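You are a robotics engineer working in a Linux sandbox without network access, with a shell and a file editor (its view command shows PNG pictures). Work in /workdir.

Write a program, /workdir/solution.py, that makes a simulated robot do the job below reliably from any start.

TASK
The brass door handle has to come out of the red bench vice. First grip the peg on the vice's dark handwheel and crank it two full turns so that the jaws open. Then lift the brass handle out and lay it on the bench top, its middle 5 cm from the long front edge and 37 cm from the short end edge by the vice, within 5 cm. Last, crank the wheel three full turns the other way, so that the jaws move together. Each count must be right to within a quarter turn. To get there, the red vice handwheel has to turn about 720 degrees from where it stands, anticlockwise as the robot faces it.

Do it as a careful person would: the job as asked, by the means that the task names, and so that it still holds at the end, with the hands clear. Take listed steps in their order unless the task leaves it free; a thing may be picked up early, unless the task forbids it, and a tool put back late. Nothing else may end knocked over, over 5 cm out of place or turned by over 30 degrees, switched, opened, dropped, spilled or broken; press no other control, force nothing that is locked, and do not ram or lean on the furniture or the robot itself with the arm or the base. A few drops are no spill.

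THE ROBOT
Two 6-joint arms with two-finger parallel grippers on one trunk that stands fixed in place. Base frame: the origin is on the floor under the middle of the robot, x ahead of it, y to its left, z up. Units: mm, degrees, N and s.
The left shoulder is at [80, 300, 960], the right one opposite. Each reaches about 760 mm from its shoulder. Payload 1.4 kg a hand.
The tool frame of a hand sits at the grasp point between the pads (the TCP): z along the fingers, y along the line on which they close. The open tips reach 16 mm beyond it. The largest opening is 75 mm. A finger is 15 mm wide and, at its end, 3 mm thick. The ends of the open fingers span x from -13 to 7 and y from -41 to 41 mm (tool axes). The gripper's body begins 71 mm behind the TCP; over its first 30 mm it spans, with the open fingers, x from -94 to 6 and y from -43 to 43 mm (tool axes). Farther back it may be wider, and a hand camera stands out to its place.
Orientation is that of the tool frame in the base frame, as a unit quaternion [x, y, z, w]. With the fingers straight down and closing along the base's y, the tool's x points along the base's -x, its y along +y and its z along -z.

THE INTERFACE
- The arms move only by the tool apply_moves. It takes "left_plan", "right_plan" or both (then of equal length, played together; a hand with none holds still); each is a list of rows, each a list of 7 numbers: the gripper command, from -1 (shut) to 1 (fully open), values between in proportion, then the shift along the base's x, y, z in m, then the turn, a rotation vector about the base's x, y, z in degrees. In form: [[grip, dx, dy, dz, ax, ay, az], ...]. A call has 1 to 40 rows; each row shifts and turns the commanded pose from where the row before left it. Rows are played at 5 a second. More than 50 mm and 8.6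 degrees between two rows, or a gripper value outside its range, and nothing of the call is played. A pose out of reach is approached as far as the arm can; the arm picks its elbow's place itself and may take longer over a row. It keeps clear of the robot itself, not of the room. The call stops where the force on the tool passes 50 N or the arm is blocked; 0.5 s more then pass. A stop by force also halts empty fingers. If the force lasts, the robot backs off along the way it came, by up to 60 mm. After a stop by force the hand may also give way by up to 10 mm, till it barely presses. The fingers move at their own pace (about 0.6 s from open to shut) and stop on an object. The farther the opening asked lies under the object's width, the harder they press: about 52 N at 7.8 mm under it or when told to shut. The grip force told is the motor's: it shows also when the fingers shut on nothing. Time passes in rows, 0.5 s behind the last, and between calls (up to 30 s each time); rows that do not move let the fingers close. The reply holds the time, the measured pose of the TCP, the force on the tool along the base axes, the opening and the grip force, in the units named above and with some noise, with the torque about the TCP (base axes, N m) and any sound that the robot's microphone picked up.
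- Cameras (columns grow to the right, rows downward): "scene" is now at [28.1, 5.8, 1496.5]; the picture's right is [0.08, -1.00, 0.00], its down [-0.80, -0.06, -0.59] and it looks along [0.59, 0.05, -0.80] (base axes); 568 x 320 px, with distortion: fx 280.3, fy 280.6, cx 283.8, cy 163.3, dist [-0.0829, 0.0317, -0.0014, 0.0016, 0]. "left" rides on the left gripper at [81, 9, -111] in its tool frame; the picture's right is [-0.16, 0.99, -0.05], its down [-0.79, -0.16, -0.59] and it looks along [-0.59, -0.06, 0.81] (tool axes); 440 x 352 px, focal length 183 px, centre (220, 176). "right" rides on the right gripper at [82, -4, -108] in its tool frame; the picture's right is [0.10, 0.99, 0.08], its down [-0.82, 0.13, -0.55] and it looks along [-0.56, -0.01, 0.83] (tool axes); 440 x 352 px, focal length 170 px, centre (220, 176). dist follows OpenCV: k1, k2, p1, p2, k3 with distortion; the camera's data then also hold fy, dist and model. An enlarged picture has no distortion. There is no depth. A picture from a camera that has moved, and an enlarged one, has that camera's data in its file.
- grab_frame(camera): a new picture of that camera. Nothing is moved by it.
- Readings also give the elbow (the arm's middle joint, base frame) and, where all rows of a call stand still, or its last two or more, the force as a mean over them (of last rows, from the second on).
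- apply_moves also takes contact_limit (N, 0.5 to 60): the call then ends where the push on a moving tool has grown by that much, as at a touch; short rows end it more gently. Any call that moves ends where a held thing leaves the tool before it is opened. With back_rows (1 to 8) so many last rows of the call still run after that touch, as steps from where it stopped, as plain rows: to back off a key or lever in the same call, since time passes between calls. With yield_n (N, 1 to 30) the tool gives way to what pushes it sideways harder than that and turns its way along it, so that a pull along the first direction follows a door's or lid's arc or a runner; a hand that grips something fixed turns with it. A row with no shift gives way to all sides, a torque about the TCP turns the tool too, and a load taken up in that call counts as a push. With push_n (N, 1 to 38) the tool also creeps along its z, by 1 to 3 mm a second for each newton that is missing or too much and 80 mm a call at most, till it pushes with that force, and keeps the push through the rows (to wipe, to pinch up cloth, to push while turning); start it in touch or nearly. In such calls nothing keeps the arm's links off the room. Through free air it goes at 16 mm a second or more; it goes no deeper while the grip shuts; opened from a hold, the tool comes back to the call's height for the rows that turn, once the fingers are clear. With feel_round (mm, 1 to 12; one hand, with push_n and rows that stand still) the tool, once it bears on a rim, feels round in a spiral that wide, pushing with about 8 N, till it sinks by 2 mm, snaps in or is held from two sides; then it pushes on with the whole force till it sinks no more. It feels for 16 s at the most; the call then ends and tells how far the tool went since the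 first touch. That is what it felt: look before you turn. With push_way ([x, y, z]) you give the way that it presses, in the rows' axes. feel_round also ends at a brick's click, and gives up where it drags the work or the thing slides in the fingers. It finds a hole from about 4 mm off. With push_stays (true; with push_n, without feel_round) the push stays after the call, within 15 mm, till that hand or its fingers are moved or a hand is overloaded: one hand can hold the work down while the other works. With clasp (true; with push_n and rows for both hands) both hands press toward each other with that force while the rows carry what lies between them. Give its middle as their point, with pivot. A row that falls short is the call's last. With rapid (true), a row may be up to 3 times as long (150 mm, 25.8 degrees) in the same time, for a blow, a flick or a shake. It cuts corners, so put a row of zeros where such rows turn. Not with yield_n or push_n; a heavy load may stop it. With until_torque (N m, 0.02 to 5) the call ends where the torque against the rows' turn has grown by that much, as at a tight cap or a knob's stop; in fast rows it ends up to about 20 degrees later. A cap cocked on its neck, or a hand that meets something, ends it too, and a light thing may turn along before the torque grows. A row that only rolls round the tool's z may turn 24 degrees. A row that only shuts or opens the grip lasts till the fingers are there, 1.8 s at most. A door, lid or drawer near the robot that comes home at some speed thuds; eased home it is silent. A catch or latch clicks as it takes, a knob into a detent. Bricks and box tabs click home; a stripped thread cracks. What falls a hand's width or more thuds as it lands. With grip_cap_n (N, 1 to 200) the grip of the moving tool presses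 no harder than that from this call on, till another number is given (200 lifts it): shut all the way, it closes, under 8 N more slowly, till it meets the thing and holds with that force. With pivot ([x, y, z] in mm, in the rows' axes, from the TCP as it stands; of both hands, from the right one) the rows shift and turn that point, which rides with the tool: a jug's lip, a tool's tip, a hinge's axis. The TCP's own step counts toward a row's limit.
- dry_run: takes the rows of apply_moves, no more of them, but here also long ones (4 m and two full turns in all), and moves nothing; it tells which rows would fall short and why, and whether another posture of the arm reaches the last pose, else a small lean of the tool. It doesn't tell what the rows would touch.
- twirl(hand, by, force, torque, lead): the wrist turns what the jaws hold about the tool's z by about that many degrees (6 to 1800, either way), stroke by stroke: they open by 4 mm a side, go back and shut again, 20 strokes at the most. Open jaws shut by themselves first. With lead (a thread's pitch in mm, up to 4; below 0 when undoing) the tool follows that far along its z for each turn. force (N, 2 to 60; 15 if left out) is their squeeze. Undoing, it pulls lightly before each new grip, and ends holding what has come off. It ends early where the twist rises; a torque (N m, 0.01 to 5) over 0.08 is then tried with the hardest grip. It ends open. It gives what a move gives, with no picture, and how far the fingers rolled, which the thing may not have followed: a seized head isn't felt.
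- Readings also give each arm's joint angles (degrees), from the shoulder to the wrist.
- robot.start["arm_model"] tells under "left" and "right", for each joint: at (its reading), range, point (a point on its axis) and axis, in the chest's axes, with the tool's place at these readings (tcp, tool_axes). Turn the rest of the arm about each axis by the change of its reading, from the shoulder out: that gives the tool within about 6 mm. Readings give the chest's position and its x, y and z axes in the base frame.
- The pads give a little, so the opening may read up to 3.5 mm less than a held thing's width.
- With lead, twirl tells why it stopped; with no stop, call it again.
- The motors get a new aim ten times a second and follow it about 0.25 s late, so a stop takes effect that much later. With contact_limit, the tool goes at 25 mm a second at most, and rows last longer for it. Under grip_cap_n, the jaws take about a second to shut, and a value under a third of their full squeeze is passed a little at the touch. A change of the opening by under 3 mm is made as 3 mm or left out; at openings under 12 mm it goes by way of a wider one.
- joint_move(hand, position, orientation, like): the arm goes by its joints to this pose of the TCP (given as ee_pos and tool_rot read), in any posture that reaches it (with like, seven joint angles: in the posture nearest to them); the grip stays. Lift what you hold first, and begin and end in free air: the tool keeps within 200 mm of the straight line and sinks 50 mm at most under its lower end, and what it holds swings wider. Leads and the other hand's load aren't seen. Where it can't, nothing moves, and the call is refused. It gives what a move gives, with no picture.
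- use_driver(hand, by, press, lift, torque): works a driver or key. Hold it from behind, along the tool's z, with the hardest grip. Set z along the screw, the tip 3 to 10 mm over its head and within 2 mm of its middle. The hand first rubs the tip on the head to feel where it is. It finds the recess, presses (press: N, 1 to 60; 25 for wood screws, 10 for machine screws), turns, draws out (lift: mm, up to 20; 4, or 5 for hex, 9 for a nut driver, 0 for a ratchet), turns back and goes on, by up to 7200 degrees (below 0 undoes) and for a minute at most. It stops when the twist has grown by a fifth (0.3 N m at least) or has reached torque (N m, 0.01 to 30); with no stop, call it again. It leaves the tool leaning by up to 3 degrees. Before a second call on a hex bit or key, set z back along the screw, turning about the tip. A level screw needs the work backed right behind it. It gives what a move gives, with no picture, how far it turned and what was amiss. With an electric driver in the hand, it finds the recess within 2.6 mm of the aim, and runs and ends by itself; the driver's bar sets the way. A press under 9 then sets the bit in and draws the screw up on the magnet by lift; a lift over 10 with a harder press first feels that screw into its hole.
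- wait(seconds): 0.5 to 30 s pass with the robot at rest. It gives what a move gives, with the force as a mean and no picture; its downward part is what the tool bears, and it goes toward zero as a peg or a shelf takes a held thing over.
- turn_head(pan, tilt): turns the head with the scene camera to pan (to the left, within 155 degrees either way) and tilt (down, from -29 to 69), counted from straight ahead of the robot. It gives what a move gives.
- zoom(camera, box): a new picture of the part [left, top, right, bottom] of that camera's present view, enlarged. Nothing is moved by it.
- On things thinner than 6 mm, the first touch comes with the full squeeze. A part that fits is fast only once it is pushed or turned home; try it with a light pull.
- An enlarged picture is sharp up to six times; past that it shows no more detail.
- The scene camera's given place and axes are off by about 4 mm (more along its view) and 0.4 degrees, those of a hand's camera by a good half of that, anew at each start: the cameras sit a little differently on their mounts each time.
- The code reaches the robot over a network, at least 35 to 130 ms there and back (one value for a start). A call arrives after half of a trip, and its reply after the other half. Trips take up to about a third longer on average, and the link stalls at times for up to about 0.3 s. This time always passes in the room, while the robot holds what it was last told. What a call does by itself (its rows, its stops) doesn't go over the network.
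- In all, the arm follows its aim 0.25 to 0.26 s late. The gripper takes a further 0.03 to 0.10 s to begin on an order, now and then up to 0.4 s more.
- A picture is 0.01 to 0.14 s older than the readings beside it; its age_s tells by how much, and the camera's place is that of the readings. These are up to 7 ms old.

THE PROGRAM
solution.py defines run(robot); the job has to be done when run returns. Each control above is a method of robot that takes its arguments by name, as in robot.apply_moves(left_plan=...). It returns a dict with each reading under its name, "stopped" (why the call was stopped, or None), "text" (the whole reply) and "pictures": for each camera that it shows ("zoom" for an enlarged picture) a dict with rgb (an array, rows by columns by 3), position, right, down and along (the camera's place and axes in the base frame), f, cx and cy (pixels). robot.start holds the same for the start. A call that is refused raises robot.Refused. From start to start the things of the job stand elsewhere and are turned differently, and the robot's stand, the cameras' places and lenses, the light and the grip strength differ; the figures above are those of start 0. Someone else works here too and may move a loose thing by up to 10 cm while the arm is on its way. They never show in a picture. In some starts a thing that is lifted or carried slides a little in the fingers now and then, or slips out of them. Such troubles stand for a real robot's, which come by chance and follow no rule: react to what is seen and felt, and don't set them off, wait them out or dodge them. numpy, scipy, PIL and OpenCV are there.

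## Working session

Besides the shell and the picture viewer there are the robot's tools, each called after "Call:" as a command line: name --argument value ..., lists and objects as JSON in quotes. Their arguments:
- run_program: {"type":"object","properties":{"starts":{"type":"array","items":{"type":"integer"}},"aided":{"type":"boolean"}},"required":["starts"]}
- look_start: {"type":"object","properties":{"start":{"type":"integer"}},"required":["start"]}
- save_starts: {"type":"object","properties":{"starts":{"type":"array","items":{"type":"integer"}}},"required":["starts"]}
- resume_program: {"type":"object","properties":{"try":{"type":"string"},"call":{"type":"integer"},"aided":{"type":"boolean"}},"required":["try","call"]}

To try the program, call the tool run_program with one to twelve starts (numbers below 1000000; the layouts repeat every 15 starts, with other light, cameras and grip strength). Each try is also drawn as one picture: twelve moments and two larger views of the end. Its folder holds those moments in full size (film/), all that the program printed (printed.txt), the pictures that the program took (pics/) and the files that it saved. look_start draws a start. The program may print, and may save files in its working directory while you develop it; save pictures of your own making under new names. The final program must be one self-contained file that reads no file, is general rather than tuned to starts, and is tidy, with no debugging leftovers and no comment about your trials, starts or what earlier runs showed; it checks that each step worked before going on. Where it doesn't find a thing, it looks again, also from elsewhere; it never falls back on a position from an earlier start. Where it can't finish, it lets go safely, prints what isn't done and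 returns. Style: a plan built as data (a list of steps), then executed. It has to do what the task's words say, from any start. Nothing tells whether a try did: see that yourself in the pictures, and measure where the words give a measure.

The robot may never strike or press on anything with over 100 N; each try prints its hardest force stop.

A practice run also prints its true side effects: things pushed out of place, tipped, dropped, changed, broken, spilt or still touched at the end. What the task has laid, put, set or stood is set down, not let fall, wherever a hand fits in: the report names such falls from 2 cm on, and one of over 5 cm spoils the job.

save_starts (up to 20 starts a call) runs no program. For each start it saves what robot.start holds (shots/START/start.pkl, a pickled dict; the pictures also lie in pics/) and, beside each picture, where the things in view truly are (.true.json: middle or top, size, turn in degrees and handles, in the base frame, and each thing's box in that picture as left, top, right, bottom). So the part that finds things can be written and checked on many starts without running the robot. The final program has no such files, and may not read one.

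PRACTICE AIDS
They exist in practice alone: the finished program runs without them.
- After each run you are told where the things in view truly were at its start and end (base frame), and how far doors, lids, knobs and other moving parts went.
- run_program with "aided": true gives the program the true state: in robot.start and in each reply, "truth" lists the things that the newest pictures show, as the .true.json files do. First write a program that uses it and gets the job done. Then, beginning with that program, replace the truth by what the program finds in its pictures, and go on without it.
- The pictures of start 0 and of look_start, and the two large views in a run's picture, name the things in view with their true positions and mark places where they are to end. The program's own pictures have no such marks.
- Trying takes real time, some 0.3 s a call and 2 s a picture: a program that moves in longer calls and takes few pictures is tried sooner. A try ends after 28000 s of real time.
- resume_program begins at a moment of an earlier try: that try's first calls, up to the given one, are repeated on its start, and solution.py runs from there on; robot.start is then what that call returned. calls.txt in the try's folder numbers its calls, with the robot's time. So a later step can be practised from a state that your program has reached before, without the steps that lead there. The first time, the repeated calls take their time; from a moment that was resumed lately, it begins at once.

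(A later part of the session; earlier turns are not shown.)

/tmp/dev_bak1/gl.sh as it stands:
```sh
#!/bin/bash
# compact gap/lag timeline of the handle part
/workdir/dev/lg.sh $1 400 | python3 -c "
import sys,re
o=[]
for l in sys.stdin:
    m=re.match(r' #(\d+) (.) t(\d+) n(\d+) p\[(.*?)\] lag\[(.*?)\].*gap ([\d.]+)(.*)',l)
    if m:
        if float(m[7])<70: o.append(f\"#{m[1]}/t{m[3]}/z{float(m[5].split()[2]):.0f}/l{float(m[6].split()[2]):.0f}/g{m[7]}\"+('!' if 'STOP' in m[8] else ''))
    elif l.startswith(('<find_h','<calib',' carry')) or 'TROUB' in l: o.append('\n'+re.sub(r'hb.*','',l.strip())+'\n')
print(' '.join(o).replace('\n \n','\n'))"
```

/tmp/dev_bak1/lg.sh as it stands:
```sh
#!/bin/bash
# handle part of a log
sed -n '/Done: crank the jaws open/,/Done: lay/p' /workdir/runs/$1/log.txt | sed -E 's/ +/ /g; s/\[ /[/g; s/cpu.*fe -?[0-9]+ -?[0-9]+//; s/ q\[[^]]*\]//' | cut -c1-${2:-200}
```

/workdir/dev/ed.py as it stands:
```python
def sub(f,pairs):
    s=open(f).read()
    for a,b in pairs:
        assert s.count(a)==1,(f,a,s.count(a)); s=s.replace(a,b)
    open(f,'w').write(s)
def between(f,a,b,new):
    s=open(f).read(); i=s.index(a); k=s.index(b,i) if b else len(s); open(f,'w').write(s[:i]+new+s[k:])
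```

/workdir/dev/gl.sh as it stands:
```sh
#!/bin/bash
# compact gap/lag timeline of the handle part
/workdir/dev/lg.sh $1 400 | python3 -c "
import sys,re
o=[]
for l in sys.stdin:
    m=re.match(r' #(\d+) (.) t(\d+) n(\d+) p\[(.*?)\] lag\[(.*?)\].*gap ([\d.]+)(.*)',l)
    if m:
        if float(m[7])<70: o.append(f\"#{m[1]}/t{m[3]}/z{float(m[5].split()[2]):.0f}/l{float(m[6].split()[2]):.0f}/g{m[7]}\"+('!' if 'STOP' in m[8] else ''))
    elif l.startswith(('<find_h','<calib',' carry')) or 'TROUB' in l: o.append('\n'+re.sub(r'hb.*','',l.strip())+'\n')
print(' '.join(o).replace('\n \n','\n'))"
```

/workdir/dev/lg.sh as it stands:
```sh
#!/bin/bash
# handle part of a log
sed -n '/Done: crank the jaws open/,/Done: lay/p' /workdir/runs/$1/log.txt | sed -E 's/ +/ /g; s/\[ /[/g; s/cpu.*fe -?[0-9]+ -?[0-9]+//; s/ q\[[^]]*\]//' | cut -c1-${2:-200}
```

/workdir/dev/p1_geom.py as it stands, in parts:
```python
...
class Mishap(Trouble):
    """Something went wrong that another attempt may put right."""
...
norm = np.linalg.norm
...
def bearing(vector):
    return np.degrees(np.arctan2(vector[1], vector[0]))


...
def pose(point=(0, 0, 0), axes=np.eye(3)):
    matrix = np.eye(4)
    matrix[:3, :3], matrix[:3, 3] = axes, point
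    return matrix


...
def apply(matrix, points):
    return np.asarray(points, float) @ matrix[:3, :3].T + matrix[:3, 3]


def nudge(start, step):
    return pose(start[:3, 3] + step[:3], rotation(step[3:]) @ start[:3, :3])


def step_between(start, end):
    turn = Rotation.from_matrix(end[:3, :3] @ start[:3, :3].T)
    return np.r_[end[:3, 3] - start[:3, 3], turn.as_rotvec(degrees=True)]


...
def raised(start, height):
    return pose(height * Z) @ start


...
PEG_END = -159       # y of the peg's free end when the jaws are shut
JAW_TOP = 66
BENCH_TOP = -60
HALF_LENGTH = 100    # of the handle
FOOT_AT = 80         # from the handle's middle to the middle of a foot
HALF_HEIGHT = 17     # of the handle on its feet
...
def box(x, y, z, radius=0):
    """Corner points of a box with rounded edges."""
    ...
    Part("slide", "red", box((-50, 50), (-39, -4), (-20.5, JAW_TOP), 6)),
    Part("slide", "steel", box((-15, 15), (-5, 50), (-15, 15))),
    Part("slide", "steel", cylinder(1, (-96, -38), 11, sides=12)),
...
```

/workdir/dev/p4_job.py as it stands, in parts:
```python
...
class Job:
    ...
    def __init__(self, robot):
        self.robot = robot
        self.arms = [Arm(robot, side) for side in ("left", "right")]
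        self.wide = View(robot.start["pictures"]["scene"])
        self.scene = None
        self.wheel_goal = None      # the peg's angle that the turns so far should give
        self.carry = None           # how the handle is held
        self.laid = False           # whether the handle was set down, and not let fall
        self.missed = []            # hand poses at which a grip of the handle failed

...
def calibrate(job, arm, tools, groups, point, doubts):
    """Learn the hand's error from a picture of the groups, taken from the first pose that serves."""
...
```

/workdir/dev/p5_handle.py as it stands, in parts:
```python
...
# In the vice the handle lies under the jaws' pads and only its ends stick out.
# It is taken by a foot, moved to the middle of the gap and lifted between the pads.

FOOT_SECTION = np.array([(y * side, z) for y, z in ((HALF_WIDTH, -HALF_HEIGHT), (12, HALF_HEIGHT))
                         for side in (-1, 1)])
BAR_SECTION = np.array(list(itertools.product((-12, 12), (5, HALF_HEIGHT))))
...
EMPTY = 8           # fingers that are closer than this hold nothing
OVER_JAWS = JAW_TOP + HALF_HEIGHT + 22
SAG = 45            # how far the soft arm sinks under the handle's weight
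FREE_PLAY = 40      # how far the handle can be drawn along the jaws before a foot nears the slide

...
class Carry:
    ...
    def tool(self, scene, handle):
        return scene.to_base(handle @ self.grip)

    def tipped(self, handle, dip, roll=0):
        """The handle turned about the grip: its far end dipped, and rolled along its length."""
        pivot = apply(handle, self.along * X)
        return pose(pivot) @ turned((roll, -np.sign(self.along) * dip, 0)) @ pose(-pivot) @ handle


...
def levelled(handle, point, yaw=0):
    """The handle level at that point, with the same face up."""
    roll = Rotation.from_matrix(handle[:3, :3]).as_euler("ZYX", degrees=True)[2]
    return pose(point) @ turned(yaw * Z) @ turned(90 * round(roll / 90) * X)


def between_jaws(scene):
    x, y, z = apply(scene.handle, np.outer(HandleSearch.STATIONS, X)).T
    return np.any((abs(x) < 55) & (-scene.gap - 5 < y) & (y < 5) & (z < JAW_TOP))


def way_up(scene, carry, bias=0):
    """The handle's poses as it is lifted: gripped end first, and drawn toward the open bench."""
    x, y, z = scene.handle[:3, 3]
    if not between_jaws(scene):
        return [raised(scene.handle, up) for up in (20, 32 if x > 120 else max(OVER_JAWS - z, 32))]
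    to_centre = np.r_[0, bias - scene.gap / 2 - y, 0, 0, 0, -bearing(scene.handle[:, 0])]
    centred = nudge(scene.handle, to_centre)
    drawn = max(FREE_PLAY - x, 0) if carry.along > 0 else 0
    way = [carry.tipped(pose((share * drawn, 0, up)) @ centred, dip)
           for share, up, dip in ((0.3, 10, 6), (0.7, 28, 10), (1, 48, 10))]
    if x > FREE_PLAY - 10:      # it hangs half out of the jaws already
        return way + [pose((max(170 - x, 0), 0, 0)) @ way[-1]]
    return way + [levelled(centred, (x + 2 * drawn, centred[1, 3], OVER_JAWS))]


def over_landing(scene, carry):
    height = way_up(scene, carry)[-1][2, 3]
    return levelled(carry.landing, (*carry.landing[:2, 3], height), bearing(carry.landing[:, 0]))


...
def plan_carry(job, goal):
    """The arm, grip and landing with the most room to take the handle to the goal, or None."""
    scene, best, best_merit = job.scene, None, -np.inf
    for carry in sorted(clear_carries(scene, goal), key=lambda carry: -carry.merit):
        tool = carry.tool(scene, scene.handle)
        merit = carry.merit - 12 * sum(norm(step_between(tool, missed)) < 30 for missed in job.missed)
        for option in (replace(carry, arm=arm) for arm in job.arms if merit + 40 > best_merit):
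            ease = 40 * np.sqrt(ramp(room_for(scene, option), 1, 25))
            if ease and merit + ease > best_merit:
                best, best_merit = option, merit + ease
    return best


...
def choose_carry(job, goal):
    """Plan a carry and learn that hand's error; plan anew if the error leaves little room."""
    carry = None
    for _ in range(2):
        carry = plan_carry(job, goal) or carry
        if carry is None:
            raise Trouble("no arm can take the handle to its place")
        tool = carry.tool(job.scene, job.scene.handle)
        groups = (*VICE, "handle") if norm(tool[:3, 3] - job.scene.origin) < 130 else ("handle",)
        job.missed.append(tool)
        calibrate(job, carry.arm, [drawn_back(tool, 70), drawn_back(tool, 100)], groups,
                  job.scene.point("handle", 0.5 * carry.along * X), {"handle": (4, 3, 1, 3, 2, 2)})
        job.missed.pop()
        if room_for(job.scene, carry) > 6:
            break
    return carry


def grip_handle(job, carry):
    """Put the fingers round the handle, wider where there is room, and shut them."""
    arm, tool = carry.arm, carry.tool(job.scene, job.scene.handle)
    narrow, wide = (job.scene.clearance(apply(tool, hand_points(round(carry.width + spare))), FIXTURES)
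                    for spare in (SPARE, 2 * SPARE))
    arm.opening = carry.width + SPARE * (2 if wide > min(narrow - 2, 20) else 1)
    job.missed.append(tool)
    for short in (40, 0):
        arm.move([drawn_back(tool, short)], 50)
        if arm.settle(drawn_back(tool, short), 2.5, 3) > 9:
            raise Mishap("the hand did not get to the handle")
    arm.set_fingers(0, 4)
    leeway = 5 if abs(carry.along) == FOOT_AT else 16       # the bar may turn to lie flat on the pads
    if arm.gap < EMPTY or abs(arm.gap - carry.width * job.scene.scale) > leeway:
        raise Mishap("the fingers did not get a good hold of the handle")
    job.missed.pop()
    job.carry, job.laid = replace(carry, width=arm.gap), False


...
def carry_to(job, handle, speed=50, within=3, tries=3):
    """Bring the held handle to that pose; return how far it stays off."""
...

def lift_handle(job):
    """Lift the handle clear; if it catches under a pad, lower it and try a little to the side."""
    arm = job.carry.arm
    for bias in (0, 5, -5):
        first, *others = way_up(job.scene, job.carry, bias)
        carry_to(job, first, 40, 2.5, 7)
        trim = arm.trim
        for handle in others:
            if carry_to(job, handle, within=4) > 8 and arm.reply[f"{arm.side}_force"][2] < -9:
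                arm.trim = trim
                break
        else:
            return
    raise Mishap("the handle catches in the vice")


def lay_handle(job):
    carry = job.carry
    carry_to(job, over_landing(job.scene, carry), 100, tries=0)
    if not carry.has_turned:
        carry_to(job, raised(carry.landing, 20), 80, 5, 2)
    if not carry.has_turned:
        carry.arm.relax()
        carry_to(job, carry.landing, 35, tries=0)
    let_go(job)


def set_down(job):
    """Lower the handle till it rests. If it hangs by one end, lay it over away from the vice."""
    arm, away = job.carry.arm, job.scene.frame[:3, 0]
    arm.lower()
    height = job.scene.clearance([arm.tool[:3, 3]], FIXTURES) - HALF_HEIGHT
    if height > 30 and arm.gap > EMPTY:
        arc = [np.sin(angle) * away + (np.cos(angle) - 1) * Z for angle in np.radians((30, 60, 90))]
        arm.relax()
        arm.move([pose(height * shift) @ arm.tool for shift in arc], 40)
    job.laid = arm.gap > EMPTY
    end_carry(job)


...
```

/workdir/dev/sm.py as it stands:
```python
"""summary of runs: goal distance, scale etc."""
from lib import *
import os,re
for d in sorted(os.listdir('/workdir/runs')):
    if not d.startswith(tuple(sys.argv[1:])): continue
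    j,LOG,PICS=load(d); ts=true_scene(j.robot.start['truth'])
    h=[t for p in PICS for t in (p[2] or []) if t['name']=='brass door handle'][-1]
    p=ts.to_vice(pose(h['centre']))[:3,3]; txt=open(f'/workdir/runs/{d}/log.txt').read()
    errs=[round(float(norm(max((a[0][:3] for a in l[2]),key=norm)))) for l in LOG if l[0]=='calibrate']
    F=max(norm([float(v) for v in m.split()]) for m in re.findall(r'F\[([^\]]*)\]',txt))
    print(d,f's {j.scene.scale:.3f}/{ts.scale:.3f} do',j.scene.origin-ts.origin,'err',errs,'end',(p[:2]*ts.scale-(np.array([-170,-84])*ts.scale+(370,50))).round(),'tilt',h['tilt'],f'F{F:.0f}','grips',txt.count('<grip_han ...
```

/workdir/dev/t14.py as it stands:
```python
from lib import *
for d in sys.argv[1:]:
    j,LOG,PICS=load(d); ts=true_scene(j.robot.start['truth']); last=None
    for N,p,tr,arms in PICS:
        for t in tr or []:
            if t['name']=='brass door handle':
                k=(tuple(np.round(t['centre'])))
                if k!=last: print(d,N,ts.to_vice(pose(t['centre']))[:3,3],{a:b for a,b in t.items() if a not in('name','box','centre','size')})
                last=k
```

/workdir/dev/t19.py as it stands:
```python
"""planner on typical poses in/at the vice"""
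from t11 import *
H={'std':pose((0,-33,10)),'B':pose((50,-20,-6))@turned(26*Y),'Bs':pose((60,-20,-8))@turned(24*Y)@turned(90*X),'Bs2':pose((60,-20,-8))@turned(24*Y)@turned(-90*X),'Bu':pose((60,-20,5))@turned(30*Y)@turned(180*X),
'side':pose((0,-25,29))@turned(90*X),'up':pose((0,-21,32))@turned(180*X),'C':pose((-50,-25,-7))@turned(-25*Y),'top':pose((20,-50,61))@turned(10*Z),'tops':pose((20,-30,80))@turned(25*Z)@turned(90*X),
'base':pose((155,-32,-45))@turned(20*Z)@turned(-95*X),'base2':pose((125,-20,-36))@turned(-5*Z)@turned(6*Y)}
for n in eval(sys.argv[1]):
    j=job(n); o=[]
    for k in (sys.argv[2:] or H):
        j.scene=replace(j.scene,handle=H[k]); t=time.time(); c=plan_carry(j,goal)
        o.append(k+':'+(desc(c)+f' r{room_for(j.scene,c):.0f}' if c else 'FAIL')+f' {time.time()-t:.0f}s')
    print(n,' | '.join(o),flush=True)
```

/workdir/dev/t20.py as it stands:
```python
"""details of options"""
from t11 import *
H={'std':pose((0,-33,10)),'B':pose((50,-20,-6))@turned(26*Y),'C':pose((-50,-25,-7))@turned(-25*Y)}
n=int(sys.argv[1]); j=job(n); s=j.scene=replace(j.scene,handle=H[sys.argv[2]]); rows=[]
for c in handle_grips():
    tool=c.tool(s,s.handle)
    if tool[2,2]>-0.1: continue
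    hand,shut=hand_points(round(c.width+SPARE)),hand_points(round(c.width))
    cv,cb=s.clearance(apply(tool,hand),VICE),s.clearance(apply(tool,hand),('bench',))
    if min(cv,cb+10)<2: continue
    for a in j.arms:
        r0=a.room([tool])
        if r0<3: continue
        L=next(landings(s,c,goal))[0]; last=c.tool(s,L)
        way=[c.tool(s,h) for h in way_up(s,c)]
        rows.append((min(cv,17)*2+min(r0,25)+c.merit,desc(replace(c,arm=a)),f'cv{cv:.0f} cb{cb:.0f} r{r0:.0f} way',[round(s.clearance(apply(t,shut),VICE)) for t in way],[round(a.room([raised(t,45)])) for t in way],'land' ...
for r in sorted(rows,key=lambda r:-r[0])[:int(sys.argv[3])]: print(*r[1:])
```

Call:
run_program --starts '[32,37,38,40]' --aided true

```text
start 32: the program ran to its end; ended at 268 s after 123 calls; force stops 0; side effects: none; picture: runs/021_start32/film.png
truly, at the start (base frame, mm): red vice handwheel middle [648.0, 2.0, 943.0], turned to 1740.0 degrees (shut 0.0, open 3600.0); brass door handle middle [725.0, -72.0, 951.0], turned 44.0 degrees; main bench top [308.0, -980.0, 881.0], turned -136.0 degrees; screwdrivers drawer middle [297.0, -598.0, 746.0], slid to 0.0 (shut 0.0, open 340.0); spanners drawer middle [669.0, -241.0, 746.0], slid to 0.0 (shut 0.0, open 340.0); skate wheel middle [615.0, -544.0, 893.0], turned 33.0 degrees; second skate wheel bearing middle [615.0, -544.0, 908.0], slid to 0.0 (shut 0.0, open 7.0); skate wheel middle [697.0, -483.0, 893.0], turned 54.0 degrees; skate wheel bearing middle [697.0, -483.0, 908.0], slid to 0.0 (shut 0.0, open 7.0)
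truly, at the end (base frame, mm): red vice handwheel middle [652.0, -3.0, 943.0], turned to 1380.5 degrees (shut 0.0, open 3600.0); brass door handle middle [586.0, -209.0, 898.0], turned 47.0 degrees; main bench top [308.0, -980.0, 881.0], turned -136.0 degrees; screwdrivers drawer middle [297.0, -598.0, 746.0], slid to 0.0 (shut 0.0, open 340.0); second skate wheel bearing middle [615.0, -544.0, 908.0], slid to 0.0 (shut 0.0, open 7.0); skate wheel middle [615.0, -544.0, 893.0], turned 33.0 degrees; large bicycle sprocket middle [504.0, -751.0, 888.0], turned 44.0 degrees; small bicycle sprocket middle [425.0, -799.0, 888.0], turned 44.0 degrees; rechargeable cell middle [274.0, -866.0, 892.0], turned -136.0 degrees; skate wheel bearing middle [697.0, -483.0, 908.0], slid to 0.0 (shut 0.0, open 7.0); skate wheel middle [697.0, -483.0, 893.0], turned 54.0 degrees; alkaline cell middle [296.0, -889.0, 892.0], turned -136.0 degrees; cell tray middle [260.0, -902.0, 888.0], turned -136.0 degrees; rechargeable cell middle [224.0, -914.0, 892.0], turned -136.0 degrees
truly, parts that move: red vice handwheel turns from 0 (shut) to 3600 (open) degrees: 1740 at the start, 1380.5 to 2463.3 on the way, 1380.5 at the end; screwdrivers drawer slides from 0 (shut) to 340 (open) mm: 0 at the start, 0 to 0 on the way, 0 at the end; spanners drawer slides from 0 (shut) to 340 (open) mm: 0 at the start, 0 to 0 on the way, 0 at the end; second skate wheel bearing slides from 0 (shut) to 7 (open) mm: 0 at the start, 0 to 0 on the way, 0 at the end; skate wheel bearing slides from 0 (shut) to 7 (open) mm: 0 at the start, 0 to 0 on the way, 0 at the end; red vice jaw slides from 0 (shut) to 60 (open) mm: 29 at the start, 23 to 41.1 on the way, 23 at the end

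start 37: the program ran to its end; ended at 260 s after 121 calls; force stops 0; side effects: none; picture: runs/021_start37/film.png
truly, at the start (base frame, mm): red vice handwheel middle [625.0, 58.0, 953.0], turned to 1740.0 degrees (shut 0.0, open 3600.0); brass door handle middle [712.0, -5.0, 960.0], turned 51.0 degrees; screwdrivers drawer middle [357.0, -583.0, 755.0], slid to 0.0 (shut 0.0, open 340.0); spanners drawer middle [678.0, -180.0, 755.0], slid to 0.0 (shut 0.0, open 340.0); skate wheel middle [663.0, -505.0, 902.0], turned 57.0 degrees; second skate wheel bearing middle [663.0, -505.0, 917.0], slid to 0.0 (shut 0.0, open 7.0); red vice jaw middle [704.0, 1.0, 967.0], slid to 29.0 (shut 0.0, open 60.0); skate wheel middle [735.0, -432.0, 902.0], turned 0.0 degrees
truly, at the end (base frame, mm): red vice handwheel middle [630.0, 55.0, 953.0], turned to 1389.6 degrees (shut 0.0, open 3600.0); brass door handle middle [580.0, -164.0, 907.0], turned 52.0 degrees; main bench top [419.0, -961.0, 890.0], turned -129.0 degrees; screwdrivers drawer middle [357.0, -583.0, 755.0], slid to 0.0 (shut 0.0, open 340.0); second skate wheel bearing middle [663.0, -505.0, 917.0], slid to 0.0 (shut 0.0, open 7.0); skate wheel middle [663.0, -505.0, 902.0], turned 57.0 degrees; small bicycle sprocket middle [511.0, -765.0, 897.0], turned 51.0 degrees; large bicycle sprocket middle [582.0, -707.0, 897.0], turned 51.0 degrees; rechargeable cell middle [370.0, -852.0, 901.0], turned -129.0 degrees; alkaline cell middle [395.0, -871.0, 901.0], turned -129.0 degrees; skate wheel bearing middle [735.0, -432.0, 917.0], slid to 0.0 (shut 0.0, open 7.0); skate wheel middle [735.0, -432.0, 902.0], turned 0.0 degrees; cell tray middle [361.0, -889.0, 897.0], turned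 -129.0 degrees
truly, parts that move: red vice handwheel turns from 0 (shut) to 3600 (open) degrees: 1740 at the start, 1389.6 to 2454.6 on the way, 1389.6 at the end; screwdrivers drawer slides from 0 (shut) to 340 (open) mm: 0 at the start, 0 to 0 on the way, 0 at the end; spanners drawer slides from 0 (shut) to 340 (open) mm: 0 at the start, 0 to 0 on the way, 0 at the end; second skate wheel bearing slides from 0 (shut) to 7 (open) mm: 0 at the start, 0 to 0 on the way, 0 at the end; red vice jaw slides from 0 (shut) to 60 (open) mm: 29 at the start, 23.2 to 40.9 on the way, 23.2 at the end; skate wheel bearing slides from 0 (shut) to 7 (open) mm: 0 at the start, 0 to 0 on the way, 0 at the end

start 38: the program ran to its end; ended at 189 s after 92 calls; force stops 0; side effects: brass handle on the floor; brass handle was dropped, not set down; picture: runs/021_start38/film.png
truly, at the start (base frame, mm): red vice handwheel middle [645.0, -11.0, 966.0], turned to 1740.0 degrees (shut 0.0, open 3600.0); brass door handle middle [723.0, -89.0, 974.0], turned 42.0 degrees; main bench top [270.0, -1000.0, 903.0], turned -138.0 degrees; spanners drawer middle [659.0, -258.0, 765.0], slid to 0.0 (shut 0.0, open 346.0); screwdrivers drawer middle [270.0, -610.0, 765.0], slid to 0.0 (shut 0.0, open 346.0)
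truly, at the end (base frame, mm): red vice handwheel middle [637.0, -2.0, 965.0], turned to 2447.9 degrees (shut 0.0, open 3600.0); brass door handle middle [103.0, -316.0, 24.0], turned -110.0 degrees; main bench top [270.0, -1000.0, 903.0], turned -138.0 degrees; screwdrivers drawer middle [270.0, -610.0, 765.0], slid to 0.0 (shut 0.0, open 346.0); second skate wheel bearing middle [607.0, -584.0, 930.0], slid to 0.0 (shut 0.0, open 7.0); skate wheel middle [607.0, -584.0, 915.0], turned 92.0 degrees; large bicycle sprocket middle [476.0, -772.0, 910.0], turned 42.0 degrees; small bicycle sprocket middle [394.0, -819.0, 910.0], turned 42.0 degrees; skate wheel bearing middle [673.0, -510.0, 930.0], slid to 0.0 (shut 0.0, open 7.0); skate wheel middle [673.0, -510.0, 915.0], turned 9.0 degrees; rechargeable cell middle [239.0, -882.0, 914.0], turned -138.0 degrees; alkaline cell middle [261.0, -907.0, 914.0], turned -138.0 degrees; cell tray middle [223.0, -918.0, 910.0], turned -138.0 degrees
truly, parts that move: red vice handwheel turns from 0 (shut) to 3600 (open) degrees: 1740 at the start, 1740 to 2448 on the way, 2447.9 at the end; spanners drawer slides from 0 (shut) to 346 (open) mm: 0 at the start, 0 to 0 on the way, 0 at the end; screwdrivers drawer slides from 0 (shut) to 346 (open) mm: 0 at the start, 0 to 0 on the way, 0 at the end; second skate wheel bearing slides from 0 (shut) to 7 (open) mm: 0 at the start, 0 to 0 on the way, 0 at the end; skate wheel bearing slides from 0 (shut) to 7 (open) mm: 0 at the start, 0 to 0 on the way, 0 at the end; red vice jaw slides from 0 (shut) to 61 (open) mm: 29.5 at the start, 29.5 to 41.5 on the way, 41.5 at the end
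<lay_handle> TROUBLE the handle slipped out of the fingers
Trying again: the handle slipped out of the fingers
<find_handle> TROUBLE the handle is not in sight
Stopped: the handle is not in sight. Not done: lay the handle on the bench; crank the jaws together by three turns; see that the handle still lies in its place

start 40: the program ran to its end; ended at 290 s after 133 calls; force stops 0; side effects: none; picture: runs/021_start40/film.png
truly, at the start (base frame, mm): red vice handwheel middle [565.0, 71.0, 955.0], turned to 1740.0 degrees (shut 0.0, open 3600.0); brass door handle middle [676.0, 71.0, 962.0], turned 87.0 degrees; main bench top [1003.0, -895.0, 891.0], turned -93.0 degrees; red vice jaw middle [665.0, 71.0, 969.0], slid to 29.6 (shut 0.0, open 61.0); spanners drawer middle [751.0, -94.0, 753.0], slid to 0.0 (shut 0.0, open 347.0)
truly, at the end (base frame, mm): red vice handwheel middle [571.0, 72.0, 956.0], turned to 1392.9 degrees (shut 0.0, open 3600.0); brass door handle middle [674.0, -130.0, 905.0], turned 86.0 degrees; main bench top [1003.0, -895.0, 891.0], turned -93.0 degrees
truly, parts that move: red vice handwheel turns from 0 (shut) to 3600 (open) degrees: 1740 at the start, 1392.9 to 2458.9 on the way, 1392.9 at the end; red vice jaw slides from 0 (shut) to 61 (open) mm: 29.6 at the start, 23.7 to 41.8 on the way, 23.7 at the end; spanners drawer slides from 0 (shut) to 347 (open) mm: 0 at the start, 0 to 0 on the way, 0 at the end; second skate wheel bearing slides from 0 (shut) to 7 (open) mm: 0 at the start, 0 to 0 on the way, 0 at the end; screwdrivers drawer slides from 0 (shut) to 347 (open) mm: 0 at the start, 0 to 0 on the way, 0 at the end
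```

```bash
cd /workdir/dev && for r in 32 37 38 40; do echo "== $r"; ./gl.sh 021_start$r | cut -c1-700; done; python3 t14.py 021_start32 021_start37; python3 sm.py 021; ./lg.sh 021_start38 200 | grep -B5 "slipped" | head -8
```

```text
== 32

<find_handle>  h[0.8 -34.1 10. 0.3 0.1 -0.2] 
carry right 80 43 40 [-70.7 50.9 -49.1] [70.7 50.9 -49.1]
<calibrate>  h[0.7 -32.8 10.1 -0.6 -0.4 0.6] 
 #51/t124/z945/l-8/g41.9 #52/t125/z953/l-6/g41.9 #53/t126/z954/l-8/g41.9 #54/t127/z955/l-9/g41.9 #55/t128/z955/l-11/g41.9 #56/t128/z955/l-13/g41.9 #57/t129/z955/l-15/g41.9 #58/t130/z963/l-5/g41.9 #59/t131/z967/l-2/g41.9 #60/t132/z968/l0/g41.9 #61/t133/z978/l10/g41.9 #62/t134/z978/l20/g41.9 #63/t135/z978/l30/g41.9 #64/t135/z979/l40/g41.9 #65/t137/z1031/l34/g41.9 #66/t138/z1034/l35/g41.9 #67/t140/z1039/l30/g41.9 #68/t142/z927/l19/g41.9 #69/t143/z916/l20/g41.9 #70/t145/z902/l-8/g41.9 #71/t146/z902/l-17/g41.9 #72/t148/z905/l-21/g53.7 #73/t150/z954/l-1/g53.7 
<find_handle>  h[197.7 -19.4 -42.9 -2.3 0.5 4.1] 

== 37

<find_handle>  h[0.7 -33. 10. 0.2 -0. -0.2] 
carry right 80 43 40 [-70.7 50.9 -49.1] [70.7 50.9 -49.1]
<calibrate>  h[0.8 -32.5 10. -0.3 -0.3 0.5] 
 #52/t119/z970/l-5/g41.8 #53/t120/z981/l-5/g41.8 #54/t121/z980/l-7/g41.8 #55/t122/z981/l-9/g41.8 #56/t122/z981/l-11/g41.8 #57/t123/z980/l-13/g41.8 #58/t124/z981/l-15/g41.8 #59/t125/z980/l-16/g41.8 #60/t126/z980/l-18/g41.8 #61/t127/z989/l-9/g41.8 #62/t128/z993/l-7/g41.8 #63/t129/z1002/l4/g41.8 #64/t130/z1003/l14/g41.8 #65/t130/z1004/l24/g41.8 #66/t131/z1005/l32/g41.8 #67/t133/z1047/l35/g41.8 #68/t134/z1056/l37/g41.8 #69/t134/z1057/l40/g41.8 #70/t135/z1058/l42/g41.8 #71/t137/z1067/l33/g41.8 #72/t139/z958/l21/g41.8 #73/t140/z939/l26/g41.8 #74/t141/z938/l28/g41.8 #75/t143/z923/l-3/g41.8 #76/t144/z920/l-10/g41.8 #77/t146/z925/l-15/g53.6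 #78/t149/z975/l-1/g53.6 
<find_handle>  h[207.9 -24.9 -43. -2.1 0.5 1.5] 

== 38

<find_handle>  h[0.8 -33. 10. -0.1 -0.1 -0.2] 
carry right 80 43 40 [-70.7 50.9 -49.1] [70.7 50.9 -49.1]
<calibrate>  h[0.6 -32.7 9.9 -0.1 -0.4 0.4] 
 #47/t121/z991/l1/g60.8 #48/t122/z992/l0/g60.8 #49/t123/z973/l-1/g60.8 #50/t125/z975/l-3/g42.8 #51/t126/z985/l-2/g42.8 #52/t127/z986/l-6/g42.8 #53/t128/z986/l-9/g42.5 #54/t129/z986/l-12/g42.5 #55/t130/z986/l-15/g42.5 #56/t130/z986/l-18/g42.5 #57/t131/z985/l-20/g42.5 #58/t132/z984/l-21/g42.5 #59/t134/z993/l-12/g42.5 #60/t134/z997/l-10/g42.5 #61/t136/z1008/l-0/g42.5 #62/t137/z1008/l10/g42.5 #63/t138/z1008/l21/g42.5 #64/t138/z1008/l31/g42.5 #65/t140/z1053/l32/g42.5 #66/t142/z1060/l37/g42.5 #67/t142/z1063/l40/g42.5 #68/t143/z1064/l42/g42.5 #69/t145/z1106/l0/g0.0! 
<lay_handle> TROUBLE the handle slipped out of the fingers
 #70/t147/z1106/l-0/g11.9 #71/t149/z1137/l7/g11.9 
<find_handle> TROUBLE the handle is not in sight

== 40

<find_handle>  h[0.2 -33.3 10.1 -1.4 0.3 0.4] 
carry right 80 43 35 [-76.6 51.3 -38.7] [64.3 61.2 -46.1]
<calibrate>  h[0.1 -32.9 10.1 -0.9 0.1 0.7] 
carry right 80 43 35 [-76.6 51.3 -38.7] [64.3 61.2 -46.1]
<calibrate>  h[0.3 -32.9 9.9 -0.8 0. 0.6] 
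 #58/t139/z959/l-7/g42.9 #59/t140/z968/l-5/g42.9 #60/t141/z968/l-5/g42.9 #61/t142/z969/l-6/g42.9 #62/t142/z969/l-6/g42.9 #63/t143/z969/l-6/g42.9 #64/t144/z979/l2/g42.9 #65/t145/z983/l5/g42.9 #66/t146/z983/l9/g42.9 #67/t147/z983/l12/g42.9 #68/t148/z990/l26/g42.9 #69/t149/z997/l34/g42.9 #70/t150/z1005/l35/g42.9 #71/t151/z1007/l35/g42.9 #72/t153/z1048/l42/g42.9 #73/t154/z1059/l38/g42.9 #74/t154/z1055/l40/g42.9 #75/t156/z1064/l31/g42.9 #76/t158/z954/l13/g42.9 #77/t159/z929/l18/g42.9 #78/t161/z918/l-10/g42.9 #79/t162/z922/l-14/g55.0 #80/t165/z957/l10/g55.0 
<find_handle>  h[197. -15. -46.1 -84.6 1.3 -2.3] 

021_start32 1 [ -0.1 -21.4  10. ] {'yaw': 44.0, 'tilt': 0, 'foot_top_z': [934.0, 968.0]}
021_start32 42 [  0.2 -32.8  10. ] {'yaw': 44.0, 'tilt': 0, 'foot_top_z': [934.0, 968.0]}
021_start32 76 [195.1 -18.7 -43. ] {'yaw': 47.0, 'tilt': 0, 'foot_top_z': [881.0, 915.0]}
021_start37 1 [ -0.3 -20.8  10. ] {'yaw': 51.0, 'tilt': 0, 'foot_top_z': [943.0, 977.0]}
021_start37 43 [ -0.2 -32.2  10. ] {'yaw': 51.0, 'tilt': 0, 'foot_top_z': [943.0, 977.0]}
021_start37 81 [206.3 -25.2 -43. ] {'yaw': 52.0, 'tilt': 0, 'foot_top_z': [890.0, 924.0]}
021_start32 s 0.997/1.000 do [ 9.2  0.6 -9.7] err [9, 9, 9] end [-5. 15.] tilt 0 F13 grips 1 strokes 10 stops 0
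021_start37 s 0.985/1.000 do [-8.8  0.5  7.1] err [8, 8, 7] end [6. 9.] tilt 0 F14 grips 1 strokes 10 stops 0
021_start38 s 1.015/1.020 do [ 7.2 -3.2 -3.5] err [6, 9] end [ 415. -233.] tilt 0 F13 grips 1 strokes 4 stops 1
021_start40 s 1.036/1.020 do [13.9  0.4 -4.8] err [11, 15, 15, 15] end [ 4. 23.] tilt 90 F13 grips 1 strokes 12 stops 0
 #66 r t142 n2 p[605.4 -207.8 1060.2] lag[7.1 3. 37. 2.3 -6.4 -0.2] F[2.1 1.2 -2.1] M[-21. 22. 1.] gap 42.5 
 #67 r t142 n1 p[606.1 -205.8 1063.1] lag[7.3 3.4 40. 2.3 -6.7 -0.2] F[-1.4 -0.1 -4.4] M[-17. 13. 1.] gap 42.5 
 #68 r t143 n1 p[606.3 -205.6 1064.3] lag[7.5 3.9 42.3 2.3 -6.9 -0. ] F[0.6 -0.5 -3.7] M[-21. 19. -2.] gap 42.5 
<lift_handle>  h[0.6 -32.7 9.9 -0.1 -0.4 0.4] hb[721.2 -83.9 970.5] 
 #69 r t145 n7 p[549.3 -248.8 1105.5] lag[0. 0. 0. 0. 0. 0.] F[-0.5 0. 0.1] M[0. -2. -2.] gap 0.0 ('STOP', 'stopped in row 5 (right hand): the held thing left the tool; the commanded pose is now the m
<lay_handle> TROUBLE the handle slipped out of the fingers
Trying again: the handle slipped out of the fingers
```

```bash
cd /workdir/dev && python3 - <<'E'
from ed import *
sub('p1_geom.py',[('JAW_TOP = 66\n','JAW_TOP = 66\nSLIDE_TOP = 15       # of the steel bar that the handle lies across\n'),
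('box((-15, 15), (-5, 50), (-15, 15))','box((-15, 15), (-5, 50), (-15, SLIDE_TOP))')])
between('p5_handle.py','def way_up(','def over_landing(','''def way_out(scene, carry, aside=0, higher=0):
    """The handle's poses as it is lifted clear. The gripped end enters between the pads first."""
    x, y, z = scene.handle[:3, 3]
    if not between_jaws(scene):
        return [raised(scene.handle, up) for up in (20, 32 if x > 120 else max(OVER_JAWS - z, 32))]
    middle = aside - scene.gap / 2
    centred = nudge(scene.handle, np.r_[0, middle - y, 0, 0, 0, -bearing(scene.handle[:, 0])])
    far_foot = apply(centred, np.insert(FOOT_SECTION, 0, -FOOT_AT, axis=1))[:, 2].min()
    up = np.clip(SLIDE_TOP + 26 - far_foot, 28, 48)
    drawn = max(FREE_PLAY - x, 0) if carry.along > 0 else 0
    way = [carry.tipped(pose((a * drawn, 0, b * up)) @ centred, c * up)
           for a, b, c in ((0.3, 0.3, 0.12), (0.7, 0.65, 0.2), (1, 1, 0.2))]
    if carry.along < 0:
        return way + [levelled(centred, (x, middle, OVER_JAWS))]
    way += [pose((max(stop - x, drawn), 0, up + higher)) @ centred for stop in (FREE_PLAY, 85, 125)]
    return way + [levelled(centred, (max(x, 160), middle, OVER_BENCH))]


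''')
between('p5_handle.py','def lift_handle(','def lay_handle(','''def lift_handle(job):
    """Lift the handle clear; if it catches, go back and try a little higher and to the side."""
    arm = job.carry.arm
    carry_to(job, way_out(job.scene, job.carry)[0], 40, 2.5, 5)
    trim = arm.trim
    for aside, higher in ((0, 0), (5, 15), (-5, 30)):
        way = way_out(job.scene, job.carry, aside, higher)
        for handle in way[1:]:
            pulled_down = carry_to(job, handle, within=4) > 8 and arm.force[2] < -9
            if pulled_down or arm.miss(job.carry.tool(job.scene, handle)) > 20:
                break
        else:
            return
        arm.trim = trim
        carry_to(job, way[0], 40)
    raise Mishap("the handle catches in the vice")


''')
s=open('p5_handle.py').read().replace('way_up','way_out'); open('p5_handle.py','w').write(s)
sub('p5_handle.py',[
('''            pulled_down = carry_to(job, handle, within=4) > 8 and arm.force[2] < -9
            if pulled_down or arm.miss(job.carry.tool(job.scene, handle)) > 20:
''','''            miss = carry_to(job, handle, within=4)
            if miss > 20 or miss > 8 and arm.reply[f"{arm.side}_force"][2] < -9:
'''),
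('''OVER_JAWS = JAW_TOP + HALF_HEIGHT + 22
''','''OVER_JAWS = JAW_TOP + HALF_HEIGHT + 22
OVER_BENCH = BENCH_TOP + HALF_HEIGHT + 38
'''),
('''# It is taken by a foot, moved to the middle of the gap and lifted between the pads.
''','''# It is taken by a foot, moved to the middle of the gap and lifted between the pads
# till its other foot passes over the slide. It is heavy and the bench's edge is
# near, so it is carried low.
'''),
('''        job.missed.append(tool)
        calibrate(''','''        job.tried.append(tool)
        calibrate('''),
('''        job.missed.pop()
        if room''','''        if room'''),
('''    job.missed.append(tool)
    for short''','''    for short'''),
('''    job.missed.pop()
''',''),
('''        merit = carry.merit - 12 * sum(norm(step_between(tool, missed)) < 30 for missed in job.missed)
''','''        merit = carry.merit - 10 * sum(norm(step_between(tool, old)) < 30 for old in job.tried)
'''),
('if height > 30 and','if height > 40 and')])
sub('p4_job.py',[('self.missed = []            # hand poses at which a grip of the handle failed','self.tried = []             # the hand\'s poses in the grips of the handle so far')])
E
sed -i 's/way_up/way_out/' t20.py; (python3 t19.py "(0,5,10,14)" std B side up  > a.txt & python3 t19.py "(2,4,7,12)" std B side base2 > b.txt; wait); cat a.txt b.txt; ./mk.sh hook.py
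```

```text
0 std:r al80 sl53 le20 fl1 m43 r9 3s | B:r al20 sl45 le30 fl-1 m15 r33 5s | side:FAIL 7s | up:r al80 sl-127 le45 fl-1 m40 r17 4s
5 std:r al80 sl53 le50 fl-1 m35 r15 3s | B:r al20 sl45 le30 fl-1 m17 r27 5s | side:r al80 sl-46 le60 fl-1 m15 r6 7s | up:r al80 sl-127 le45 fl-1 m40 r18 4s
10 std:r al80 sl53 le20 fl1 m43 r13 3s | B:r al20 sl45 le30 fl-1 m17 r38 5s | side:r al80 sl-46 le60 fl-1 m15 r1 7s | up:r al80 sl-127 le45 fl-1 m40 r24 3s
14 std:l al80 sl53 le20 fl1 m43 r23 3s | B:l al20 sl15 le30 fl-1 m40 r19 4s | side:l al80 sl-46 le25 fl1 m42 r24 3s | up:l al80 sl-127 le20 fl1 m43 r23 3s
2 std:r al80 sl46 le45 fl-1 m40 r40 3s | B:r al20 sl15 le30 fl-1 m40 r15 4s | side:r al80 sl-53 le45 fl-1 m40 r31 3s | base2:r al0 sl0 le45 fl-1 m64 r25 5s
4 std:r al80 sl46 le45 fl-1 m40 r24 3s | B:r al20 sl0 le45 fl-1 m33 r25 3s | side:r al80 sl-46 le45 fl-1 m40 r29 3s | base2:r al0 sl15 le45 fl-1 m58 r38 6s
7 std:r al80 sl46 le45 fl-1 m40 r27 3s | B:r al20 sl0 le45 fl-1 m29 r24 4s | side:r al80 sl-46 le45 fl-1 m40 r32 3s | base2:r al0 sl15 le45 fl-1 m58 r35 6s
12 std:r al80 sl46 le45 fl-1 m40 r31 3s | B:r al20 sl0 le30 fl-1 m48 r26 3s | side:r al80 sl-53 le45 fl-1 m40 r36 3s | base2:r al0 sl0 le30 fl-1 m66 r25 6s
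1468 ../solution.py
```

Call:
run_program --starts '[38,27,13,32]' --aided true

```text
start 38: the program ran to its end; ended at 311 s after 140 calls; force stops 0; side effects: none; picture: runs/022_start38/film.png
truly, at the start (base frame, mm): red vice handwheel middle [645.0, -11.0, 966.0], turned to 1740.0 degrees (shut 0.0, open 3600.0); brass door handle middle [723.0, -89.0, 974.0], turned 42.0 degrees; main bench top [270.0, -1000.0, 903.0], turned -138.0 degrees; spanners drawer middle [659.0, -258.0, 765.0], slid to 0.0 (shut 0.0, open 346.0); screwdrivers drawer middle [270.0, -610.0, 765.0], slid to 0.0 (shut 0.0, open 346.0)
truly, at the end (base frame, mm): red vice handwheel middle [650.0, -14.0, 968.0], turned to 1399.7 degrees (shut 0.0, open 3600.0); brass door handle middle [573.0, -219.0, 920.0], turned 40.0 degrees; main bench top [270.0, -1000.0, 903.0], turned -138.0 degrees; screwdrivers drawer middle [270.0, -610.0, 765.0], slid to 0.0 (shut 0.0, open 346.0); second skate wheel bearing middle [607.0, -584.0, 930.0], slid to 0.0 (shut 0.0, open 7.0); skate wheel middle [607.0, -584.0, 915.0], turned 92.0 degrees; large bicycle sprocket middle [476.0, -772.0, 910.0], turned 42.0 degrees; small bicycle sprocket middle [394.0, -819.0, 910.0], turned 42.0 degrees; skate wheel bearing middle [673.0, -510.0, 930.0], slid to 0.0 (shut 0.0, open 7.0); skate wheel middle [673.0, -510.0, 915.0], turned 9.0 degrees; rechargeable cell middle [239.0, -882.0, 914.0], turned -138.0 degrees; alkaline cell middle [261.0, -907.0, 914.0], turned -138.0 degrees; cell tray middle [223.0, -918.0, 910.0], turned -138.0 degrees
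truly, parts that move: red vice handwheel turns from 0 (shut) to 3600 (open) degrees: 1740 at the start, 1399.7 to 2445.1 on the way, 1399.7 at the end; spanners drawer slides from 0 (shut) to 346 (open) mm: 0 at the start, 0 to 0 on the way, 0 at the end; screwdrivers drawer slides from 0 (shut) to 346 (open) mm: 0 at the start, 0 to 0 on the way, 0 at the end; second skate wheel bearing slides from 0 (shut) to 7 (open) mm: 0 at the start, 0 to 0 on the way, 0 at the end; skate wheel bearing slides from 0 (shut) to 7 (open) mm: 0 at the start, 0 to 0 on the way, 0 at the end; red vice jaw slides from 0 (shut) to 61 (open) mm: 29.5 at the start, 23.7 to 41.5 on the way, 23.7 at the end

start 27: the program ran to its end; ended at 271 s after 129 calls; force stops 0; side effects: none; picture: runs/022_start27/film.png
truly, at the start (base frame, mm): red vice handwheel middle [609.0, -79.0, 939.0], turned to 1740.0 degrees (shut 0.0, open 3600.0); brass door handle middle [680.0, -160.0, 946.0], turned 38.0 degrees; main bench top [178.0, -1025.0, 876.0], turned -142.0 degrees; spanners drawer middle [608.0, -323.0, 741.0], slid to 0.0 (shut 0.0, open 340.0); screwdrivers drawer middle [204.0, -643.0, 741.0], slid to 0.0 (shut 0.0, open 340.0); red vice jaw middle [674.0, -153.0, 953.0], slid to 29.0 (shut 0.0, open 60.0); skate wheel middle [608.0, -572.0, 888.0], turned 5.0 degrees; skate wheel bearing middle [608.0, -572.0, 903.0], slid to 0.0 (shut 0.0, open 7.0)
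truly, at the end (base frame, mm): red vice handwheel middle [613.0, -84.0, 939.0], turned to 1384.5 degrees (shut 0.0, open 3600.0); brass door handle middle [526.0, -287.0, 890.0], turned 36.0 degrees; second skate wheel bearing middle [521.0, -624.0, 903.0], slid to 0.0 (shut 0.0, open 7.0); skate wheel middle [521.0, -624.0, 888.0], turned 108.0 degrees; screwdrivers drawer middle [204.0, -643.0, 741.0], slid to 0.0 (shut 0.0, open 340.0); skate wheel bearing middle [608.0, -572.0, 903.0], slid to 0.0 (shut 0.0, open 7.0); skate wheel middle [608.0, -572.0, 888.0], turned 5.0 degrees; large bicycle sprocket middle [394.0, -815.0, 883.0], turned 38.0 degrees; small bicycle sprocket middle [311.0, -855.0, 883.0], turned 38.0 degrees
truly, parts that move: red vice handwheel turns from 0 (shut) to 3600 (open) degrees: 1740 at the start, 1384.5 to 2455.2 on the way, 1384.5 at the end; spanners drawer slides from 0 (shut) to 340 (open) mm: 0 at the start, 0 to 0 on the way, 0 at the end; screwdrivers drawer slides from 0 (shut) to 340 (open) mm: 0 at the start, 0 to 0 on the way, 0 at the end; red vice jaw slides from 0 (shut) to 60 (open) mm: 29 at the start, 23.1 to 40.9 on the way, 23.1 at the end; skate wheel bearing slides from 0 (shut) to 7 (open) mm: 0 at the start, 0 to 0 on the way, 0 at the end; second skate wheel bearing slides from 0 (shut) to 7 (open) mm: 0 at the start, 0 to 0 on the way, 0 at the end

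start 13: the program ran to its end; ended at 313 s after 162 calls; force stops 0; side effects: none; picture: runs/022_start13/film.png
truly, at the start (base frame, mm): red vice handwheel middle [620.0, -45.0, 935.0], turned to 1740.0 degrees (shut 0.0, open 3600.0); brass door handle middle [690.0, -125.0, 942.0], turned 39.0 degrees; main bench top [191.0, -991.0, 872.0], turned -141.0 degrees; spanners drawer middle [618.0, -288.0, 737.0], slid to 0.0 (shut 0.0, open 340.0); red vice jaw middle [684.0, -118.0, 949.0], slid to 29.0 (shut 0.0, open 60.0); oak batten middle [726.0, -396.0, 907.0], turned -158.0 degrees; skate wheel middle [637.0, -543.0, 884.0], turned 84.0 degrees; skate wheel bearing middle [637.0, -543.0, 899.0], slid to 0.0 (shut 0.0, open 7.0); screwdrivers drawer middle [215.0, -609.0, 737.0], slid to 0.0 (shut 0.0, open 340.0)
truly, at the end (base frame, mm): red vice handwheel middle [623.0, -49.0, 935.0], turned to 1381.6 degrees (shut 0.0, open 3600.0); brass door handle middle [534.0, -247.0, 889.0], turned 41.0 degrees; second skate wheel bearing middle [546.0, -606.0, 899.0], slid to 0.0 (shut 0.0, open 7.0); skate wheel middle [546.0, -606.0, 884.0], turned 41.0 degrees; large bicycle sprocket middle [407.0, -781.0, 880.0], turned 39.0 degrees; screwdrivers drawer middle [215.0, -609.0, 737.0], slid to 0.0 (shut 0.0, open 340.0); small bicycle sprocket middle [324.0, -821.0, 880.0], turned 39.0 degrees; skate wheel bearing middle [637.0, -543.0, 899.0], slid to 0.0 (shut 0.0, open 7.0); skate wheel middle [637.0, -543.0, 884.0], turned 84.0 degrees
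truly, parts that move: red vice handwheel turns from 0 (shut) to 3600 (open) degrees: 1740 at the start, 1381.6 to 2458.2 on the way, 1381.6 at the end; spanners drawer slides from 0 (shut) to 340 (open) mm: 0 at the start, 0 to 0 on the way, 0 at the end; red vice jaw slides from 0 (shut) to 60 (open) mm: 29 at the start, 23 to 41 on the way, 23 at the end; skate wheel bearing slides from 0 (shut) to 7 (open) mm: 0 at the start, 0 to 0 on the way, 0 at the end; screwdrivers drawer slides from 0 (shut) to 340 (open) mm: 0 at the start, 0 to 0 on the way, 0 at the end; arbor press ram slides from 0 (shut) to 60 (open) mm: 0 at the start, 0 to 0 on the way, 0 at the end; second skate wheel bearing slides from 0 (shut) to 7 (open) mm: 0 at the start, 0 to 0 on the way, 0 at the end
<lift_handle> TROUBLE the handle slipped out of the fingers
Trying again: the handle slipped out of the fingers

start 32: the program ran to its end; ended at 274 s after 130 calls; force stops 0; side effects: none; picture: runs/022_start32/film.png
truly, at the start (base frame, mm): red vice handwheel middle [648.0, 2.0, 943.0], turned to 1740.0 degrees (shut 0.0, open 3600.0); brass door handle middle [725.0, -72.0, 951.0], turned 44.0 degrees; main bench top [308.0, -980.0, 881.0], turned -136.0 degrees; screwdrivers drawer middle [297.0, -598.0, 746.0], slid to 0.0 (shut 0.0, open 340.0); spanners drawer middle [669.0, -241.0, 746.0], slid to 0.0 (shut 0.0, open 340.0); skate wheel middle [615.0, -544.0, 893.0], turned 33.0 degrees; second skate wheel bearing middle [615.0, -544.0, 908.0], slid to 0.0 (shut 0.0, open 7.0); skate wheel middle [697.0, -483.0, 893.0], turned 54.0 degrees; skate wheel bearing middle [697.0, -483.0, 908.0], slid to 0.0 (shut 0.0, open 7.0)
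truly, at the end (base frame, mm): red vice handwheel middle [652.0, -3.0, 943.0], turned to 1380.8 degrees (shut 0.0, open 3600.0); brass door handle middle [588.0, -210.0, 898.0], turned 50.0 degrees; main bench top [308.0, -980.0, 881.0], turned -136.0 degrees; screwdrivers drawer middle [297.0, -598.0, 746.0], slid to 0.0 (shut 0.0, open 340.0); skate wheel middle [615.0, -544.0, 893.0], turned 33.0 degrees; large bicycle sprocket middle [504.0, -751.0, 888.0], turned 44.0 degrees; small bicycle sprocket middle [425.0, -799.0, 888.0], turned 44.0 degrees; rechargeable cell middle [274.0, -866.0, 892.0], turned -136.0 degrees; skate wheel bearing middle [697.0, -483.0, 908.0], slid to 0.0 (shut 0.0, open 7.0); skate wheel middle [697.0, -483.0, 893.0], turned 54.0 degrees; alkaline cell middle [296.0, -889.0, 892.0], turned -136.0 degrees; cell tray middle [260.0, -902.0, 888.0], turned -136.0 degrees; rechargeable cell middle [224.0, -914.0, 892.0], turned -136.0 degrees
truly, parts that move: red vice handwheel turns from 0 (shut) to 3600 (open) degrees: 1740 at the start, 1380.8 to 2464.8 on the way, 1380.8 at the end; screwdrivers drawer slides from 0 (shut) to 340 (open) mm: 0 at the start, 0 to 0 on the way, 0 at the end; spanners drawer slides from 0 (shut) to 340 (open) mm: 0 at the start, 0 to 0 on the way, 0 at the end; second skate wheel bearing slides from 0 (shut) to 7 (open) mm: 0 at the start, 0 to 0 on the way, 0 at the end; skate wheel bearing slides from 0 (shut) to 7 (open) mm: 0 at the start, 0 to 0 on the way, 0 at the end; red vice jaw slides from 0 (shut) to 60 (open) mm: 29 at the start, 23 to 41.1 on the way, 23 at the end
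```

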